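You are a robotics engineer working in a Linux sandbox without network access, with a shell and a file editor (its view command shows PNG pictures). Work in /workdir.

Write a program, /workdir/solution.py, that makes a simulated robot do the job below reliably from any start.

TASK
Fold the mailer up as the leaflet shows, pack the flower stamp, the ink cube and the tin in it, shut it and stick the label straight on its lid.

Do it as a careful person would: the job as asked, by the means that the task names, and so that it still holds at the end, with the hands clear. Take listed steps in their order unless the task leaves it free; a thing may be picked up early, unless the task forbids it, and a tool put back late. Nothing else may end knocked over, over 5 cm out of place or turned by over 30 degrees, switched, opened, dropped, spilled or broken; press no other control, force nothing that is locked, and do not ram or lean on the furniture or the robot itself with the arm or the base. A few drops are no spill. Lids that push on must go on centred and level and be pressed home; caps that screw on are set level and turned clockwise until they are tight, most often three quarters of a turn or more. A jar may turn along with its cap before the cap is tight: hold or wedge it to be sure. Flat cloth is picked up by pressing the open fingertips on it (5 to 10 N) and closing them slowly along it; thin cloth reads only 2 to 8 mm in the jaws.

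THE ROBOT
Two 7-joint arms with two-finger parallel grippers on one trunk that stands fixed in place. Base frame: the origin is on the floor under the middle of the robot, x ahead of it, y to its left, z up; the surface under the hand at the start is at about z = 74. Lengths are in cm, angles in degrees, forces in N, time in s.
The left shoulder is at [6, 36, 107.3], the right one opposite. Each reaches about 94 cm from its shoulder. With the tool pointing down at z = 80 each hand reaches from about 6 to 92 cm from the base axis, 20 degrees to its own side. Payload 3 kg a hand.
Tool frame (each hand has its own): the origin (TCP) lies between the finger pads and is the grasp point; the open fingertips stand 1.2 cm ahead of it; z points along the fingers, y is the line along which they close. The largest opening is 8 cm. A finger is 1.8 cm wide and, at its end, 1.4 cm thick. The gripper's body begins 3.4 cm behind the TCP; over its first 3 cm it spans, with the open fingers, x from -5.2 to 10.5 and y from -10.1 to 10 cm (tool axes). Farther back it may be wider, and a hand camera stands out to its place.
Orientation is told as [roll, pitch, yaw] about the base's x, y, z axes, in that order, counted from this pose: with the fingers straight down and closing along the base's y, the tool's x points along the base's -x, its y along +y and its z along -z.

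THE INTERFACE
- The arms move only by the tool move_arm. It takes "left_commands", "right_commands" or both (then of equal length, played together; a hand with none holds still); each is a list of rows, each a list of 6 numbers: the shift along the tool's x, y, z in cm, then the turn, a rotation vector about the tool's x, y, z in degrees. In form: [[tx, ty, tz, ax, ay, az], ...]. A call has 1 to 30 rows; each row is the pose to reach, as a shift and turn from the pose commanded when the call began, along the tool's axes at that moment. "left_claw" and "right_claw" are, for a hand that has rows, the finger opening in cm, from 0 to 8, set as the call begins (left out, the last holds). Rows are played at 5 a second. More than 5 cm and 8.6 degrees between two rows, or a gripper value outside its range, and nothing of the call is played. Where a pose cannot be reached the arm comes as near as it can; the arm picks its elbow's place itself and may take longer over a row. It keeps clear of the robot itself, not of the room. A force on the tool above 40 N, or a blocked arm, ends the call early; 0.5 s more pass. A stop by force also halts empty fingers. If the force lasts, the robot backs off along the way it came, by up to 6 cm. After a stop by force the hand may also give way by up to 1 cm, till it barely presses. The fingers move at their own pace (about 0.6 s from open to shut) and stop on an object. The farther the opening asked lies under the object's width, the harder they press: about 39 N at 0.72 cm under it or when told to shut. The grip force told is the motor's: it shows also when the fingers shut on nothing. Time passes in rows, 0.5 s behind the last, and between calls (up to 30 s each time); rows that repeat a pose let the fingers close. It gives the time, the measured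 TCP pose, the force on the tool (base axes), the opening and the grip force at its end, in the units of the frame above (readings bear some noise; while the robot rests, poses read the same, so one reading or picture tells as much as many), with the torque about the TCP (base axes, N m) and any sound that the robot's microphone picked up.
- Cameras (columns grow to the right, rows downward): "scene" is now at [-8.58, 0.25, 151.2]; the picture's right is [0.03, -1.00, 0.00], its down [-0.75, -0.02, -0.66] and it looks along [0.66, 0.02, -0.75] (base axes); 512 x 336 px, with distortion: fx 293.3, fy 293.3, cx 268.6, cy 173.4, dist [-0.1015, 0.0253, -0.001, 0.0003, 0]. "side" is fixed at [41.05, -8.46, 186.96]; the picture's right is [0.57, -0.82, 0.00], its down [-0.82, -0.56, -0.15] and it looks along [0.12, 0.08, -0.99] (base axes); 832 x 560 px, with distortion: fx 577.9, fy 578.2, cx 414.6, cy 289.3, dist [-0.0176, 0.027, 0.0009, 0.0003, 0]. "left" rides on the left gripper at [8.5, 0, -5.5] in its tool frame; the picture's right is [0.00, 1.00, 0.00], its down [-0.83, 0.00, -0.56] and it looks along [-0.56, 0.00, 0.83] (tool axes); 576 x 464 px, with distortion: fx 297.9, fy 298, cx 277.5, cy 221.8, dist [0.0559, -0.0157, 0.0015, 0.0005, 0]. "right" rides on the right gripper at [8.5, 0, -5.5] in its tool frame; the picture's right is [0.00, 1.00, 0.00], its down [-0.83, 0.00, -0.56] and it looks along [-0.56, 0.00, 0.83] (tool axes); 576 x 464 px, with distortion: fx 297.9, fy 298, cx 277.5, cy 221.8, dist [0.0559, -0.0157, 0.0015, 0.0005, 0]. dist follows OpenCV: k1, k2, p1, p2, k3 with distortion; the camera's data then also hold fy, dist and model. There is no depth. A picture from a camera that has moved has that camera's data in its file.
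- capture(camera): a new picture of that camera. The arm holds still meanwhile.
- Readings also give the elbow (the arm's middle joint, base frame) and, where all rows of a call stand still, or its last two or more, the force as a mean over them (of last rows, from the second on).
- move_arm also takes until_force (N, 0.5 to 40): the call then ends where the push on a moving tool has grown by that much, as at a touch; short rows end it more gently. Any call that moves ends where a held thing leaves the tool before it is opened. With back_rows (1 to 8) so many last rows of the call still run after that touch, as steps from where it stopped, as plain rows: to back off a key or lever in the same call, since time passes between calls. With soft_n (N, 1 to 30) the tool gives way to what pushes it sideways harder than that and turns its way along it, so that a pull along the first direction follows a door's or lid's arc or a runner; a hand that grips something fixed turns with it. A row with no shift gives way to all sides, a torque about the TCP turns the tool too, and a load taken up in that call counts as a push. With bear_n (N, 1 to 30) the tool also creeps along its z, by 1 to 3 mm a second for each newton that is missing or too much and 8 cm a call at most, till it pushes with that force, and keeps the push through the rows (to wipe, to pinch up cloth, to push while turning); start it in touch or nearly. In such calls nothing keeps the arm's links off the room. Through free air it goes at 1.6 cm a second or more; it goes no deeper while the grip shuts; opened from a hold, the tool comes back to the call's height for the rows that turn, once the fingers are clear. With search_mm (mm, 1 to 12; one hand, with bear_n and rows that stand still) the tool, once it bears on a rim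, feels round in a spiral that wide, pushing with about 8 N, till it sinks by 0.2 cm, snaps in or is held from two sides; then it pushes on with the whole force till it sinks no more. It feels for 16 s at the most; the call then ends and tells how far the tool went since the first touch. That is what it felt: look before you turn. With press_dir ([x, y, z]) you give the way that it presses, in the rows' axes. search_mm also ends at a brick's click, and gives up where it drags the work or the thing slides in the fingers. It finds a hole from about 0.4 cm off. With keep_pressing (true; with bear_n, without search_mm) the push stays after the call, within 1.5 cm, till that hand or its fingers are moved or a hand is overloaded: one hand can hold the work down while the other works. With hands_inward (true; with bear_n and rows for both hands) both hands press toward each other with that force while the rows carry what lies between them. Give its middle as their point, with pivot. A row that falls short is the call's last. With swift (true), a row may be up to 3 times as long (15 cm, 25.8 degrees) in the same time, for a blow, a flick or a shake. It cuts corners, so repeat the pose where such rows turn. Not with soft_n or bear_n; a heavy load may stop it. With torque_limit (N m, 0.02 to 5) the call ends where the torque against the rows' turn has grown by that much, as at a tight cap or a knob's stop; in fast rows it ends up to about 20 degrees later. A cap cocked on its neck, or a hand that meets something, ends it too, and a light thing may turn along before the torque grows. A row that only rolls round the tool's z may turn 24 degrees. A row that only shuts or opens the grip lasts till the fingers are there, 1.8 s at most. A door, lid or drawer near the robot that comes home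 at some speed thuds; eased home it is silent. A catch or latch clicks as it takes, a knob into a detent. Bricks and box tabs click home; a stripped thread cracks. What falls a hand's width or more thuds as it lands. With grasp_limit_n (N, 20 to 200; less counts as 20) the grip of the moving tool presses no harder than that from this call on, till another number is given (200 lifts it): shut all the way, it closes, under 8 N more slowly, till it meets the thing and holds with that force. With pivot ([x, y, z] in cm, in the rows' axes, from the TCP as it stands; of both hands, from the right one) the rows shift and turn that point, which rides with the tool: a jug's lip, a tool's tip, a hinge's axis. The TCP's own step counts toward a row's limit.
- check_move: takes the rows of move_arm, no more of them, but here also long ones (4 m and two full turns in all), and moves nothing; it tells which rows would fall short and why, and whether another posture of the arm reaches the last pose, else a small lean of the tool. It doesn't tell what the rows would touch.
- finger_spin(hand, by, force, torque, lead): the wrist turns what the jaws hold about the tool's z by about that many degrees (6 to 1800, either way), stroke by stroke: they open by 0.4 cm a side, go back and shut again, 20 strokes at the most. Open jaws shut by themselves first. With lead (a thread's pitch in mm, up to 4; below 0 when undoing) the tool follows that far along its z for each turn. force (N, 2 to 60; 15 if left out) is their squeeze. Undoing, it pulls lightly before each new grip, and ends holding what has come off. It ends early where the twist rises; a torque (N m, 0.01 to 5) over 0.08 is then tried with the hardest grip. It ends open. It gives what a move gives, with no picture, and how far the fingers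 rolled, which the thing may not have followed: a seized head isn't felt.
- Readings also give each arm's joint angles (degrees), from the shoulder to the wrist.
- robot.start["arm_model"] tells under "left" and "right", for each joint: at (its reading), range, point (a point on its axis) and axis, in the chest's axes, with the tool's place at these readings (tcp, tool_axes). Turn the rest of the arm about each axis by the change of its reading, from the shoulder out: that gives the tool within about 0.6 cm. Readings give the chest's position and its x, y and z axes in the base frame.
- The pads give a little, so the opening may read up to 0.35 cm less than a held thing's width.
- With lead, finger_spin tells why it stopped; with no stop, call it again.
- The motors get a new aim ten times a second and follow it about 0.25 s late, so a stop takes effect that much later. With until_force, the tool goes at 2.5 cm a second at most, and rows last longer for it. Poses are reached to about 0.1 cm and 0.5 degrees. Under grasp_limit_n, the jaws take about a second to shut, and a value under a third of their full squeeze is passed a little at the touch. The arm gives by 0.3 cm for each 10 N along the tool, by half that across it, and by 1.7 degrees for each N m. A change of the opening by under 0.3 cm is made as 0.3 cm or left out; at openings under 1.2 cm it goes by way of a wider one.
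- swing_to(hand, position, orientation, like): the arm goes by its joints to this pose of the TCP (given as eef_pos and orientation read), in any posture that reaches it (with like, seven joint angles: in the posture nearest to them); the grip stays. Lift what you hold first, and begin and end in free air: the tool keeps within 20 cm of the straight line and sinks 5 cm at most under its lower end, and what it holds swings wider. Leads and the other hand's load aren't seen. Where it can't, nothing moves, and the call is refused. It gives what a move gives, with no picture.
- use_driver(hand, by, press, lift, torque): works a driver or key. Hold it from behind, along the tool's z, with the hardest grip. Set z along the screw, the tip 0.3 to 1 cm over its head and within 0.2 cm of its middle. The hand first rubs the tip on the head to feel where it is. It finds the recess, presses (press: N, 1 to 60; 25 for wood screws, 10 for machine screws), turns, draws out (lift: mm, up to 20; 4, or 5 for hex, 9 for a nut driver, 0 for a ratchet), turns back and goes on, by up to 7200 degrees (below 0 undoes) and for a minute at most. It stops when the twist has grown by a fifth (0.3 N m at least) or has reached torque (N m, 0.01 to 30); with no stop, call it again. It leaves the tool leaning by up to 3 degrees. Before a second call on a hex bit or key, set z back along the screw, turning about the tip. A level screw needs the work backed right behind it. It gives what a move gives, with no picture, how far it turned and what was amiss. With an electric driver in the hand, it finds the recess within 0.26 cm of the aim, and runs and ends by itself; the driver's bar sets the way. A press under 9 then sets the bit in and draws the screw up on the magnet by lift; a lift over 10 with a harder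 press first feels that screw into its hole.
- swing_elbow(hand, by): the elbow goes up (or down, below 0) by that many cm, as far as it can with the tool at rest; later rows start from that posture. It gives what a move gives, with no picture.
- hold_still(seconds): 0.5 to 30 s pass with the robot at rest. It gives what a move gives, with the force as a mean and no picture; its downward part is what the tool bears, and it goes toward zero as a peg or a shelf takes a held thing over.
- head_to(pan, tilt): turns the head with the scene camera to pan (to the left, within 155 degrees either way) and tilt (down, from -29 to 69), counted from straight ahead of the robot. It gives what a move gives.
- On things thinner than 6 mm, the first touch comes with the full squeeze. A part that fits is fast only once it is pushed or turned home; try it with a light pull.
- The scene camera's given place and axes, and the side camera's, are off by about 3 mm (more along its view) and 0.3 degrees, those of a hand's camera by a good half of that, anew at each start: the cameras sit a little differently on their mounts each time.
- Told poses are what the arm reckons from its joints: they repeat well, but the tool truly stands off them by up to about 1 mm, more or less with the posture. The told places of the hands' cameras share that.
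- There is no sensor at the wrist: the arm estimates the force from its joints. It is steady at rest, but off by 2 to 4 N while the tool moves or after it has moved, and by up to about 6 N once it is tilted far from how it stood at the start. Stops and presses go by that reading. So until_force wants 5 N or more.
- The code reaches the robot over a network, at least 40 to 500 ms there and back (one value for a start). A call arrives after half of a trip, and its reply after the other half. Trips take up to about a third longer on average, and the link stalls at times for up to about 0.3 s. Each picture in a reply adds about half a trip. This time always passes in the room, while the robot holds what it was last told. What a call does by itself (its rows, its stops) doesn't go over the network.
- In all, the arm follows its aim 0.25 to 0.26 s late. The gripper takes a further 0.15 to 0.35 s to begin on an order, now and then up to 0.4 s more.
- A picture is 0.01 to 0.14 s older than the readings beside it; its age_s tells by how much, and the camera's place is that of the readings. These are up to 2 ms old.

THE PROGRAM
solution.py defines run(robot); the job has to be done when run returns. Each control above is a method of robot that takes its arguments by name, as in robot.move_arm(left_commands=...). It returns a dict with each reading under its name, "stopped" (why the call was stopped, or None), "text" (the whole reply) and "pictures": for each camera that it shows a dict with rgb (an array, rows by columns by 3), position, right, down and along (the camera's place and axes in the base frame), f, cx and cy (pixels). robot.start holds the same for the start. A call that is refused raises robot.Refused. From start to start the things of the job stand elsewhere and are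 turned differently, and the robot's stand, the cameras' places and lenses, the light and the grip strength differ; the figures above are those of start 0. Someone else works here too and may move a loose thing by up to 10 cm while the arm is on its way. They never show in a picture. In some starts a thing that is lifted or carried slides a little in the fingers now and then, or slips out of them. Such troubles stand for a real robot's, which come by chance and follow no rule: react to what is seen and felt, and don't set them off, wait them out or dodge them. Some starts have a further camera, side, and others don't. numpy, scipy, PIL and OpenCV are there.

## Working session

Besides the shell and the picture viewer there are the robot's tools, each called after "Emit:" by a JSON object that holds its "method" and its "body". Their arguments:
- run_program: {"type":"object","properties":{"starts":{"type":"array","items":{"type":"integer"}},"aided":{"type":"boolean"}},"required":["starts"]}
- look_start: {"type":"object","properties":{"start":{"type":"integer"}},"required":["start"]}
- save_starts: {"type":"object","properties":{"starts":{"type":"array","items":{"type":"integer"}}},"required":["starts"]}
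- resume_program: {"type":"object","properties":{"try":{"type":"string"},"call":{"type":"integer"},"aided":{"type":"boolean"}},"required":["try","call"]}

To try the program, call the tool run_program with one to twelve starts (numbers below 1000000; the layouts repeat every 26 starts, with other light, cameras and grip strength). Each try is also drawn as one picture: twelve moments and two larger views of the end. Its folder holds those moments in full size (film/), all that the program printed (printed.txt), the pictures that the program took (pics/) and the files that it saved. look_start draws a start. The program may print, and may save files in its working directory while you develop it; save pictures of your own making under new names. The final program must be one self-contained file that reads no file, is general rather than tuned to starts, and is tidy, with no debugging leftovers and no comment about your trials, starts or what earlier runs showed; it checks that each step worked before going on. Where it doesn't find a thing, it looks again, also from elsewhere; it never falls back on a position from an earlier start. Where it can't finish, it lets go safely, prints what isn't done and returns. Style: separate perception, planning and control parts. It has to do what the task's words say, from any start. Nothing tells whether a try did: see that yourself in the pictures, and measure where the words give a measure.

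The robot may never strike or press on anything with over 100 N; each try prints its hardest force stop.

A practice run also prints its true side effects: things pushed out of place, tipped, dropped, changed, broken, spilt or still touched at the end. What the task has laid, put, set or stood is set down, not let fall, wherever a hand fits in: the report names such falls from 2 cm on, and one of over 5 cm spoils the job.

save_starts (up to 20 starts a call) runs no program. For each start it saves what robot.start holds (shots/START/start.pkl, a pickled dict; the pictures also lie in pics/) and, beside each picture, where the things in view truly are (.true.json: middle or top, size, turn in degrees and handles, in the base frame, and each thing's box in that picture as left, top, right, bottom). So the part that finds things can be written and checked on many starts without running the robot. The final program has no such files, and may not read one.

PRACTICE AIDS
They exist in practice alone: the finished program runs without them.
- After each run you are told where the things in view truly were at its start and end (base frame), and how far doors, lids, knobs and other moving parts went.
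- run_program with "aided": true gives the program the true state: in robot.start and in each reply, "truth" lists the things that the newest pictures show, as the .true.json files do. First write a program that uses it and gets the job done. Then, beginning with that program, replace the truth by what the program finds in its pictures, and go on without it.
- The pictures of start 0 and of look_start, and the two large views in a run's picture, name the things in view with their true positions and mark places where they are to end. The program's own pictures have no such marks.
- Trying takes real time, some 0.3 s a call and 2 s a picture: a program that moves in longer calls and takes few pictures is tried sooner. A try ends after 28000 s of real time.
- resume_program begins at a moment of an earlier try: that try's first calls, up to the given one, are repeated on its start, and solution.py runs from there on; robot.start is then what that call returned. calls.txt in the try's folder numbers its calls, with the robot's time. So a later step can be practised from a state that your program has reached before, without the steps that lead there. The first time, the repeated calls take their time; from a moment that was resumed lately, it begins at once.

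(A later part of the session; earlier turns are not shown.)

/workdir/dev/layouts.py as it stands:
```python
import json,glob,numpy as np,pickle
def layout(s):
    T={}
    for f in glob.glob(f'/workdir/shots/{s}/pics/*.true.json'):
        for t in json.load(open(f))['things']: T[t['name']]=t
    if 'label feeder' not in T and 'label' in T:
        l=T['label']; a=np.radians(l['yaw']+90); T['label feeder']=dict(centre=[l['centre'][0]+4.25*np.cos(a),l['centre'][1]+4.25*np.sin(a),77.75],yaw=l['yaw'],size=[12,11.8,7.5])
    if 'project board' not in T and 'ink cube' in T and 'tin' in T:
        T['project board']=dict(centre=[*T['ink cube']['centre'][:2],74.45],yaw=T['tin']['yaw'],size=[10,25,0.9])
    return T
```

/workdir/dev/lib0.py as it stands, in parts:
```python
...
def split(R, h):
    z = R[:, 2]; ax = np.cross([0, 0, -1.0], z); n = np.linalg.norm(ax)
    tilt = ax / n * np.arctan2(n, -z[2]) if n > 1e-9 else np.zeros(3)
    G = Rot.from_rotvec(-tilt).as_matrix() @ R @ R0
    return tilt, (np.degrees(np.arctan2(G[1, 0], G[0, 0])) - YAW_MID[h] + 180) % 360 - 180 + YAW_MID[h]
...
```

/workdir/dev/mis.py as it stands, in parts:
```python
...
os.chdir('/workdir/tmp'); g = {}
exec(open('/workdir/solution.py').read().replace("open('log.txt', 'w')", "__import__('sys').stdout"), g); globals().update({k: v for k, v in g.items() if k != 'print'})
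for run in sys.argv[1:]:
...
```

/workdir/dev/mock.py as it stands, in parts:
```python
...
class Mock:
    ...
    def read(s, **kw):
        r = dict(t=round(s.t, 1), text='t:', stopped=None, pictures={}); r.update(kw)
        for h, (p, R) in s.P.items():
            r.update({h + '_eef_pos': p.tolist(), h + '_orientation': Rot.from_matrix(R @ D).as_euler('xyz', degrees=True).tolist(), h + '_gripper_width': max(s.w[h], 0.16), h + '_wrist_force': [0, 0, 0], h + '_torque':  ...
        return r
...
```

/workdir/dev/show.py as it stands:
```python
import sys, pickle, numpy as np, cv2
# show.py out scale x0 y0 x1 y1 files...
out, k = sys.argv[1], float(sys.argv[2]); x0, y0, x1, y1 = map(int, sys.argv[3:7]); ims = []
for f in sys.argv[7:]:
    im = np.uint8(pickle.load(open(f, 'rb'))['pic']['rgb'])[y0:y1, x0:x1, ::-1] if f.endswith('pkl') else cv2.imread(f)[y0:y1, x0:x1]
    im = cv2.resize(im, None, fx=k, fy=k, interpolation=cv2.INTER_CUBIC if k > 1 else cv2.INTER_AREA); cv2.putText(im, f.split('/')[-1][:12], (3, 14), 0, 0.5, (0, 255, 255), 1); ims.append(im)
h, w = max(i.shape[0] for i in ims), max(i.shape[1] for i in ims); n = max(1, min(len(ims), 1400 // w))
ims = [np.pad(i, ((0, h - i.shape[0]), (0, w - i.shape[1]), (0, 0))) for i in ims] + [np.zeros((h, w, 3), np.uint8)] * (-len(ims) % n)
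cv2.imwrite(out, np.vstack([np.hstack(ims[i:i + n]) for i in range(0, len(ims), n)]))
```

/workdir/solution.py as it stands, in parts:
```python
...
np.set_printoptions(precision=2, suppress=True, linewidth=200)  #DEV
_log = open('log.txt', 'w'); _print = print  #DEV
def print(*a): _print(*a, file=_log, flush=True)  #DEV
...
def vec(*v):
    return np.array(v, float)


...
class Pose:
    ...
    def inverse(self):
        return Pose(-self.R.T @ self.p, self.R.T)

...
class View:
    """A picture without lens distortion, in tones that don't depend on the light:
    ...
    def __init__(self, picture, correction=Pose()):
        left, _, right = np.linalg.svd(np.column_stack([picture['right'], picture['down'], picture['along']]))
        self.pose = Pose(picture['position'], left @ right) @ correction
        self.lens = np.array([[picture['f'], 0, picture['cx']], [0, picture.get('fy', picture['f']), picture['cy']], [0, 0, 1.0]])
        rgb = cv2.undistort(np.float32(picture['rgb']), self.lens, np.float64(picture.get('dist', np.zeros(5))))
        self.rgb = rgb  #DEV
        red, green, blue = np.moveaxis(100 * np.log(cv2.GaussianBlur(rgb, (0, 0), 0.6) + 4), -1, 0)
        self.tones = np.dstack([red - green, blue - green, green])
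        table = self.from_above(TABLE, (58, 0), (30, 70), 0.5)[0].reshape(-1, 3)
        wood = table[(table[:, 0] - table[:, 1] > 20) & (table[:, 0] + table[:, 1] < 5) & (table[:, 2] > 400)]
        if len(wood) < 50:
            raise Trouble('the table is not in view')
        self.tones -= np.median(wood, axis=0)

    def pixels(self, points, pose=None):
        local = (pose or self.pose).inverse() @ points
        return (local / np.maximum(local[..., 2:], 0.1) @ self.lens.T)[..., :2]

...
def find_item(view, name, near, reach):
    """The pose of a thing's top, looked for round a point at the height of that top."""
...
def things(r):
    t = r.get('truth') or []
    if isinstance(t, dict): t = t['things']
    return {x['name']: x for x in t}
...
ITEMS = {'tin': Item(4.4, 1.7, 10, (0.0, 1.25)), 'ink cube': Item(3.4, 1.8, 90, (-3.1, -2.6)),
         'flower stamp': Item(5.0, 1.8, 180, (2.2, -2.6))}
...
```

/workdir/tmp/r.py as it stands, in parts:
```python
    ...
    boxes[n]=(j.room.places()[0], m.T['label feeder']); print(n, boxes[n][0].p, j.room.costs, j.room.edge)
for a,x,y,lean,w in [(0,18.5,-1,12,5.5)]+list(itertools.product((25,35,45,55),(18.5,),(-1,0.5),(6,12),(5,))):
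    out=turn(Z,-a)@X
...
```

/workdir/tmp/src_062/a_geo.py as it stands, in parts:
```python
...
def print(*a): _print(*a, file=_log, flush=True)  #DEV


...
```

```bash
cd /workdir; sed -i 's/list(itertools.product((25,35,45,55),(18.5,),(-1,0.5),(6,12),(5,)))/list(itertools.product((0,),(15,15.8,16.5),(-1,),(3,12,20,28),(5.5,)))+[(8,16.5,-1,12,5.5),(-8,16.5,-1,12,5.5),(0,16.2,-2,12,5.5)]/' tmp/r.py; OMP_NUM_THREADS=1 python3 tmp/r.py | tail -16
```

```text
0 18.5 -1 12 5.5 card 3.0  -0.1  -2.2   2.6   1.9   3.8   2.7   2.5   3.0   3.3
0 15 -1 3 5.5 card 0.0   4.3   0.4   3.9   3.3   7.8   2.7   4.1   6.5   8.0
0 15 -1 12 5.5 card 0.1   3.3  -0.7   3.5   2.9   7.2   2.7   3.7   5.4   6.6
0 15 -1 20 5.5 card 0.3   2.6  -1.3   3.4   2.7   5.8   2.7   3.5   4.3   5.3
0 15 -1 28 5.5 card 0.6   2.1  -1.8   3.2   2.6   4.3   2.7   3.3   3.4   3.8
0 15.8 -1 3 5.5 card 0.1   3.5  -0.1   3.6   3.0   7.5   2.7   3.8   5.8   7.2
0 15.8 -1 12 5.5 card 0.7   2.5  -1.4   3.3   2.7   6.4   2.7   3.4   4.7   5.8
0 15.8 -1 20 5.5 card 0.8   1.8  -2.0   3.1   2.5   5.0   2.7   3.2   3.8   4.5
0 15.8 -1 28 5.5 card 0.8   1.4  -2.2   2.6   2.3   3.6   2.5   3.0   3.0   3.1
0 16.5 -1 3 5.5 card 0.3   2.9  -0.4   3.4   2.8   7.0   2.7   3.6   5.2   6.5
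0 16.5 -1 12 5.5 card 1.2   1.8  -1.8   3.1   2.5   5.7   2.7   3.2   4.2   5.2
0 16.5 -1 20 5.5 card 1.2   1.1  -2.2   2.9   2.3   4.4   2.8   2.9   3.3   3.9
0 16.5 -1 28 5.5 card 1.3   0.7  -2.2   2.0   2.1   3.0   1.9   2.8   2.7   2.6
8 16.5 -1 12 5.5 card 0.8   2.1  -1.0   3.9   4.0   4.5   3.5   4.6   3.7   4.0
-8 16.5 -1 12 5.5 card 0.6   1.7  -1.8   1.7   1.1   5.6   1.4   1.8   5.2   6.4
0 16.2 -2 12 5.5 card 0.6   2.4  -1.4   4.2   3.5   6.1   3.7   4.2   5.1   5.7
```

```bash
cd /workdir; grep -c "hover" runs/*/log.txt | grep -v ":0" | tr '\n' ' '; echo; for f in $(grep -l hover runs/*/log.txt); do a=$(grep -c "hover" $f); b=$(grep -c " gripped" $f); c=$(grep -c "left the tool" $f); [ "$a" != "$b" -o "$c" != 0 ] && echo $f hover $a gripped $b lost $c; done; grep -h -B1 -A1 "left the tool" runs/062_start48/log.txt runs/062_start50/log.txt | sed -E 's/ q=.*//' | cut -c1-200; W=170 ./L2 062 48 "== pack_all" | sed -E 's/ q=.*//' | head -34; grep -h "heard" runs/062_start{48,50,39}/log.txt | cut -c1-120 | head -12
```

```text
runs/051_start25/log.txt:2 runs/057_start0/log.txt:3 runs/058_start0/log.txt:3 runs/062_start39/log.txt:2 runs/062_start48/log.txt:3 runs/062_start50/log.txt:3 
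runs/051_start25/log.txt hover 2 gripped 1 lost 0
runs/057_start0/log.txt hover 3 gripped 3 lost 1
runs/062_start39/log.txt hover 2 gripped 2 lost 1
runs/062_start48/log.txt hover 3 gripped 3 lost 2
runs/062_start50/log.txt hover 3 gripped 3 lost 2
343 down: (52.3,-5.7,0.1 -89 0) F=86 Lo=90 Lt=8 Li=117 Lfe=93 Lbe=91 | l p=[-6.17 -1.09  4.79] F=[-0.4  1.9  0.5] w=4.83 H=22
   >> 349.6 c148 ['stopped in row 1 (left hand): the held thing left the tool; ']
350 rolled: f~83 b~83 (52.3,-5.7,0.2 -89 0) Lo=90 Lt=50 Li=126 Lfe=90 Lbe=90 | l p=[-8.16 -1.04  3.57] F=[ 0.8 -0.2  0.3] w=0.8 H=22
--
499 down: (50.6,1.1,0.1 -89 0) F=89 Lo=90 Lt=89 Li=91 Lfe=90 Ro=90 Rt=8 Ri=115 Rfe=93 Rbe=93 | r p=[ 6.18 -0.9   5.09] F=[ 1.7 -0.4  1.6] w=4.83 H=21
   >> 506.2 c221 ['stopped in row 1 (right hand): the held thing left the tool; ']
507 rolled: (50.6,1.1,0.1 -89 0) Lo=90 Lt=89 Li=90 Lfe=90 Lbe=90 Ro=90 Rt=47 Ri=128 Rfe=90 Rbe=90 | r p=[ 8.18 -1.    3.65] F=[-0.1 -0.2  0.8] w=0.98 H=21
--
355 pressed: (46.3,-13.7,0.1 -90 0) F=86 Lo=90 Lt=58 Li=116 Lfe=90 Lbe=90 | l p=[-8.09 -0.91  3.18] F=[-1.9 -5.1 19.8] w=1.05 H=20
   >> 358.7 c153 ['stopped in row 8 (left hand): the held thing left the tool; ']
362 rocked 6: (46.3,-13.7,0.1 -90 0) F=86 Lo=90 Lt=69 Li=111 Lfe=90 Lbe=90 | l p=[-8.32 -0.9   3.14] F=[ 0.7 -4.3  9.9] w=0.93 H=20
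--
523 down: (47.2,-0.4,0.1 -90 0) F=89 Lo=90 Lt=96 Li=84 Lfe=90 Ro=90 Rt=8 Ri=116 Rfe=93 Rbe=91 | r p=[ 6.09 -1.04  5.  ] F=[ 2.5 -2.1  2.1] w=4.84 H=20
   >> 529.7 c228 ['stopped in row 1 (right hand): the held thing left the tool; ']
531 rolled: (47.1,-0.5,0.2 -90 1) Lo=90 Lt=96 Li=84 Lfe=90 Lbe=90 Ro=90 Rt=48 Ri=129 Rfe=90 Rbe=90 | r p=[ 8.18 -1.09  3.56] F=[-4.  -1.7 -0.5] w=0.9 H=20
== pack_all call 235
538 wall taken: (50.5,1.3,0.1 -89 0) | r p=[ 8.29 -1.01  5.87] F=[-0.6 -0.6  0.9] w=0.59
542 slid: (50.4,-0.7,0.1 -90 0) | r p=[ 8.34 -1.04 11.92] F=[ 1.7 -1.1  0.3] w=4.03
   mismatch [0.02]
   look 17 err [0.02 0.32] 0.0 lid=1/-1
545 to tin:tin[-25.8  15.2   1.7]/0/176 ink[-26.4   6.9   1.8]/0/170 flo[-26.9  -1.3   1.8]/0/180 None 
   see 18 tin (array([-0.1,  0.2]), np.float64(4.0)) 
549 hover:tin[-25.8  15.2   1.7]/0/176 ink[-26.4   6.9   1.8]/0/170 flo[-26.9  -1.3   1.8]/0/180 None  | l p=[-25.94  15.11   5.95] F=[-0.1  2.2 -0.6] w=6.96
   see 19 tin (array([0. , 0.1]), np.float64(4.0)) 
554 gripped:tin[-25.8  15.2   1.8]/0/176 ink[-26.4   6.9   1.8]/0/170 flo[-26.9  -1.3   1.8]/0/180 None  | l p=[-25.9   15.14   2.9 ] F=[ 0.4  1.4 -0.2] w=4.23
556 beside:tin[-25.5  -3.4   4.7]/0/-144 ink[-26.4   6.9   1.8]/0/170 flo[-26.9  -1.3   1.8]/0/180 None  | l p=[-25.5   -3.52   5.79] F=[-0.5  1.6 -0.7] w=4.23
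   mismatch [0.03]
   look 20 err [0.01 0.36] -0.0 lid=1/-1
561 low+2:tin[0.1 1.3 4.5]/9/-144 ink[-26.4   6.8   1.8]/0/170 flo[-26.9  -1.4   1.8]/0/-180 None  | l p=[0.05 1.04 5.63] F=[ 0.2  2.3 -0.1] w=4.23
562 lowered:tin[-0.   1.3  2.4]/9/-144 ink[-26.4   6.8   1.8]/0/170 flo[-26.9  -1.4   1.8]/0/-180 None  | l p=[-0.02  1.06  3.56] F=[-1.   1.7 -1.9] w=4.23
564 opened:tin[-0.   1.3  1. ]/0/-144 ink[-26.4   6.8   1.8]/0/170 flo[-26.9  -1.4   1.8]/0/-180 None  | l p=[-0.01  1.06  3.57] F=[-0.9  1.8 -1.8] w=5.25
567 out:tin[-0.   1.3  1. ]/0/-144 ink[-26.4   6.8   1.8]/0/170 flo[-26.9  -1.4   1.8]/0/-180 None  | l p=[-0.08 -3.51 11.12] F=[-0.1  2.2 -0.2] w=5.25
569 to ink cube:tin[-0.   1.3  1. ]/0/-144 ink[-26.4   6.8   1.8]/0/170 flo[-26.9  -1.4   1.8]/0/-180 None 
   see 22 ink cube (array([-0.1,  0.3]), np.float64(0.0)) 
574 hover:tin[-0.   1.3  1. ]/0/-144 ink[-26.4   6.8   1.8]/0/170 flo[-26.9  -1.4   1.8]/0/-180 None  | l p=[-26.68   6.75   6.  ] F=[ 0.4  0.4 -1.3] w=6.05
   see 23 ink cube (array([-0.2,  0.1]), np.float64(0.0)) 
578 gripped:tin[-0.   1.3  1. ]/0/-144 ink[-26.4   6.9   1.8]/0/170 flo[-26.9  -1.4   1.8]/0/-180 None  | l p=[-26.5    6.63   3.01] F=[0.7 1.9 1. ] w=3.33
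580 beside:tin[-0.   1.3  1. ]/0/-144 ink[-25.5  -3.3   4.7]/0/-180 flo[-26.9  -1.4   1.8]/0/-180 None  | l p=[-25.54  -3.47   5.86] F=[ 0.5  3.7 -1. ] w=3.33
   mismatch [0.03]
   look 24 err [0.01 0.38] 0.1 lid=1/-1
584 low+2:tin[-0.   1.3  1. ]/0/-144 ink[-3.1 -2.4  4.1]/0/180 flo[-26.9  -1.4   1.8]/0/180 None  | l p=[-3.07 -2.65  5.37] F=[ 0.4  1.8 -0.2] w=3.33
586 lowered:tin[-0.   1.3  1. ]/0/-144 ink[-3.1 -2.4  2.1]/0/180 flo[-26.9  -1.4   1.8]/0/180 None  | l p=[-3.11 -2.67  3.3 ] F=[ 0.3  0.9 -0.8] w=3.33
588 opened:tin[-0.   1.3  1. ]/0/-144 ink[-3.1 -2.4  1.1]/0/180 flo[-26.9  -1.4   1.8]/0/180 None  | l p=[-3.1  -2.66  3.31] F=[ 0.   1.  -0.8] w=4.3
590 out:tin[-0.   1.3  1. ]/0/-144 ink[-3.1 -2.4  1.1]/0/180 flo[-26.9  -1.4   1.8]/0/180 None  | l p=[-3.16 -3.54 11.11] F=[ 0.5  0.5 -1.5] w=4.3
592 to flower stamp:tin[-0.   1.3  1. ]/0/-144 ink[-3.1 -2.4  1.1]/0/180 flo[-26.9  -1.4   1.8]/0/180 None 
   see 26 flower stamp (array([-0.1,  0.2]), np.float64(-0.0)) 
597 hover:tin[-0.   1.3  1. ]/0/-144 ink[-3.1 -2.4  1.1]/0/180 flo[-26.9  -1.4   1.8]/0/180 None  | l p=[-27.12  -1.41   5.91] F=[-1.1  1.1 -0.2] w=7.59
   see 27 flower stamp (array([-0.1,  0.2]), np.float64(-0.0)) 
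602 gripped:tin[-0.   1.3  1. ]/0/-144 ink[-3.1 -2.4  1.1]/0/180 flo[-27.1  -1.4   1.8]/0/180 None  | l p=[-27.13  -1.43   2.89] F=[0.8 2.2 0. ] w=4.9
   >> 365.5 c156 ['heard: click, click']
   >> 510.8 c224 ['heard: click, click']
   >> 385.3 c162 ['heard: click, click']
   >> 540.2 c233 ['heard: click, click']
   >> 316.7 c138 ['heard: click, click']
   >> 465.7 c211 ['heard: click, click']
```

```bash
cd /workdir; cat > tmp/r.py <<'E'
import glob,pickle,sys,numpy as np
sys.path.insert(0,'dev'); from layouts import layout
for run in sorted(glob.glob('runs/0[456]*_start*')):
    fs=sorted(glob.glob(run+'/v*_scene.pkl'))
    if not fs: continue
    n=int(run.split('start')[1]); L=layout(n%26); out={}
    for f in fs[-1:]:
        t=pickle.load(open(f,'rb')).get('truth') or []
        if isinstance(t,dict): t=t['things']
        for x in t:
            if x['name'] in ('tin','ink cube','flower stamp','project board','label feeder') and x['name'] in L:
                d=np.hypot(*np.subtract(x['centre'][:2],L[x['name']]['centre'][:2]))
                if d>0.6: out[x['name'][:3]]=round(float(d),1)
    if out: print(run[5:],out,end='; ')
E
python3 tmp/r.py; echo; python3 dev/show.py tmp/a.png 0.8 0 0 576 464 runs/062_start48/v21_left.pkl runs/062_start48/v25_left.pkl runs/062_start48/v29_left.pkl
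```

```text
052_start22 {'flo': 4.9, 'ink': 3.0, 'tin': 1.4}; 056_start18 {'flo': 3.6, 'ink': 3.7, 'tin': 3.8, 'pro': 3.7}; 056_start22 {'flo': 3.6, 'ink': 3.8, 'tin': 3.9, 'pro': 3.8}; 057_start18 {'flo': 3.6, 'ink': 3.7, 'tin': 3.7}; 057_start22 {'flo': 3.2, 'ink': 2.6, 'tin': 4.9}; 058_start0 {'ink': 30.6, 'tin': 27.7}; 060_start0 {'flo': 44.8, 'ink': 32.1, 'tin': 27.9}; 061_start0 {'flo': 44.1, 'ink': 31.6, 'tin': 27.6}; 062_start39 {'ink': 24.9, 'tin': 26.1}; 062_start42 {'flo': 3.5, 'ink': 3.5, 'tin': 3.5, 'lab': 1.2}; 062_start44 {'flo': 3.6, 'ink': 3.6, 'tin': 3.5}; 062_start45 {'flo': 3.1, 'ink': 3.2, 'tin': 3.1, 'pro': 3.2}; 062_start48 {'flo': 20.2, 'ink': 16.2, 'tin': 22.4}; 062_start50 {'flo': 13.4, 'ink': 16.0, 'tin': 28.9}; 063_start0 {'flo': 40.7, 'ink': 27.6, 'tin': 23.9}; 064_start0 {'flo': 44.0, 'ink': 31.5, 'tin': 27.3}; 
```

View /workdir/tmp/a.png

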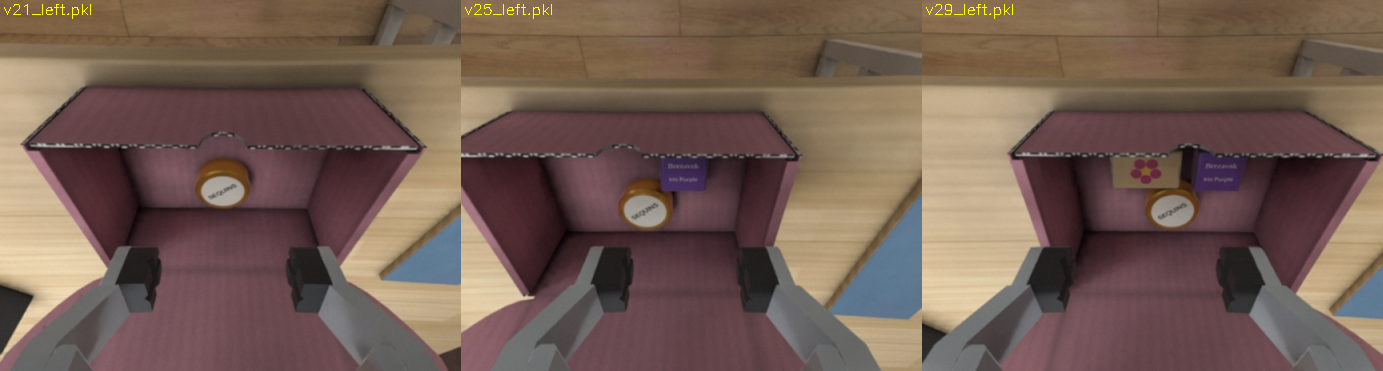

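```bash
cd /workdir; cat > tmp/r.py <<'E'
import sys, glob, pickle, os
os.chdir('/workdir/tmp'); g = {}
exec(open('/workdir/solution.py').read().replace("open('log.txt', 'w')", "__import__('sys').stdout"), g); globals().update({k: v for k, v in g.items() if k != 'print'})
for run in ('062_start48','062_start50','062_start39','058_start0'):
    for f in sorted(glob.glob(f'/workdir/runs/{run}/v*_left.pkl')):
        d=pickle.load(open(f,'rb'))
        if d['box'] is None: continue
        box=Pose(*d['box']); q=box.inverse()@vec(*d['pic']['position'])
        if abs(q[0])>6 or q[2]>20: continue
        v=View(d['pic']); T=things(d); out=[]
        for name in ITEMS:
            it=find_item(v,name,box@vec(0,0,1.95),7)
            t=T.get(name); tones=None
            if t:
                p=vec(*t['centre'][:2],76); px=v.pixels(p+np.array([[0.9,0.0,0],[0.5,0.7,0],[0.3,-0.8,0]])).astype(int); tones=np.int32(np.median(v.tones[np.clip(px[:,1],0,463),np.clip(px[:,0],0,575)],axis=0))
            out.append(f"{name[:3]} {it and (box.inverse()@it.p)[:2]} true {t and (box.inverse()@t['centre'])[:2]} {tones}")
        print(run,f[-12:-9],' | '.join(out))
E
python3 tmp/r.py
```

```text
062_start48 v21 tin [-0.1  1.1] true [-0.01  1.34] [-8 16 -3] | ink None true [-26.41   6.83] [ -12   21 -378] | flo None true [-26.91  -1.37] [ -12   21 -378]
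062_start48 v25 tin [-0.1  1.2] true [-0.01  1.32] [-10  19   6] | ink [-3.1 -2.5] true [-3.11 -2.38] [  7  61 -79] | flo None true [-26.91  -1.35] [ -13   24 -364]
062_start48 v29 tin [-0.1  1.2] true [-0.01  1.31] [ -8  17 -11] | ink None true [-3.12 -2.38] [  8  53 -83] | flo None true [ 2.18 -2.6 ] [  48   30 -107]
062_start50 v21 tin [0.01 1.2 ] true [-0.05  1.13] [-8 15  0] | ink None true [-30.21  -6.34] [ -15   36 -360] | flo None true [-21.9   -6.31] [ -15   36 -360]
062_start50 v25 tin [0.  1.2] true [-0.03  1.07] [-7 16 19] | ink [-3.01 -2.39] true [-3.14 -2.52] [  28   86 -103] | flo [3.11 4.69] true [-21.85  -6.48] [ -15   36 -334]
062_start50 v29 tin [0.01 1.2 ] true [-0.03  1.1 ] [-5 14  7] | ink [-3.52 -2.27] true [-3.56 -2.48] [  32   84 -116] | flo [ 2.28 -2.52] true [ 2.24 -2.72] [ 50  30 -81]
062_start39 v19 tin [-0.2  1.2] true [0.07 1.89] [-8 16  2] | ink None true [-27.83  -4.33] [ -11   26 -361] | flo None true [-29.72 -12.43] [ -11   26 -361]
062_start39 v23 tin [-0.3  1.3] true [0.03 1.86] [-8 17 10] | ink [-3.21 -2.29] true [-3.08 -1.93] [  23   82 -111] | flo None true [-29.82 -12.34] [ -12   27 -357]
058_start0 v04 tin [0.01 1.1 ] true [0.01 1.61] [-8 16 -2] | ink None true [-33.75   4.87] [ -11   26 -375] | flo None true [-41.29   1.55] [ -11   26 -375]
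058_start0 v08 tin [0.01 1.2 ] true [0.02 1.64] [-10  17   6] | ink [-3.03 -2.57] true [-3.12 -2.23] [  21   80 -110] | flo None true [-41.28   1.58] [ -12   27 -369]
058_start0 v12 tin None true [-0.08  1.65] [-9 15 -6] | ink None true [-3.22 -2.21] [  26   81 -137] | flo [ 2.27 -2.52] true [ 2.28 -2.17] [ 10  -1 -51]
```

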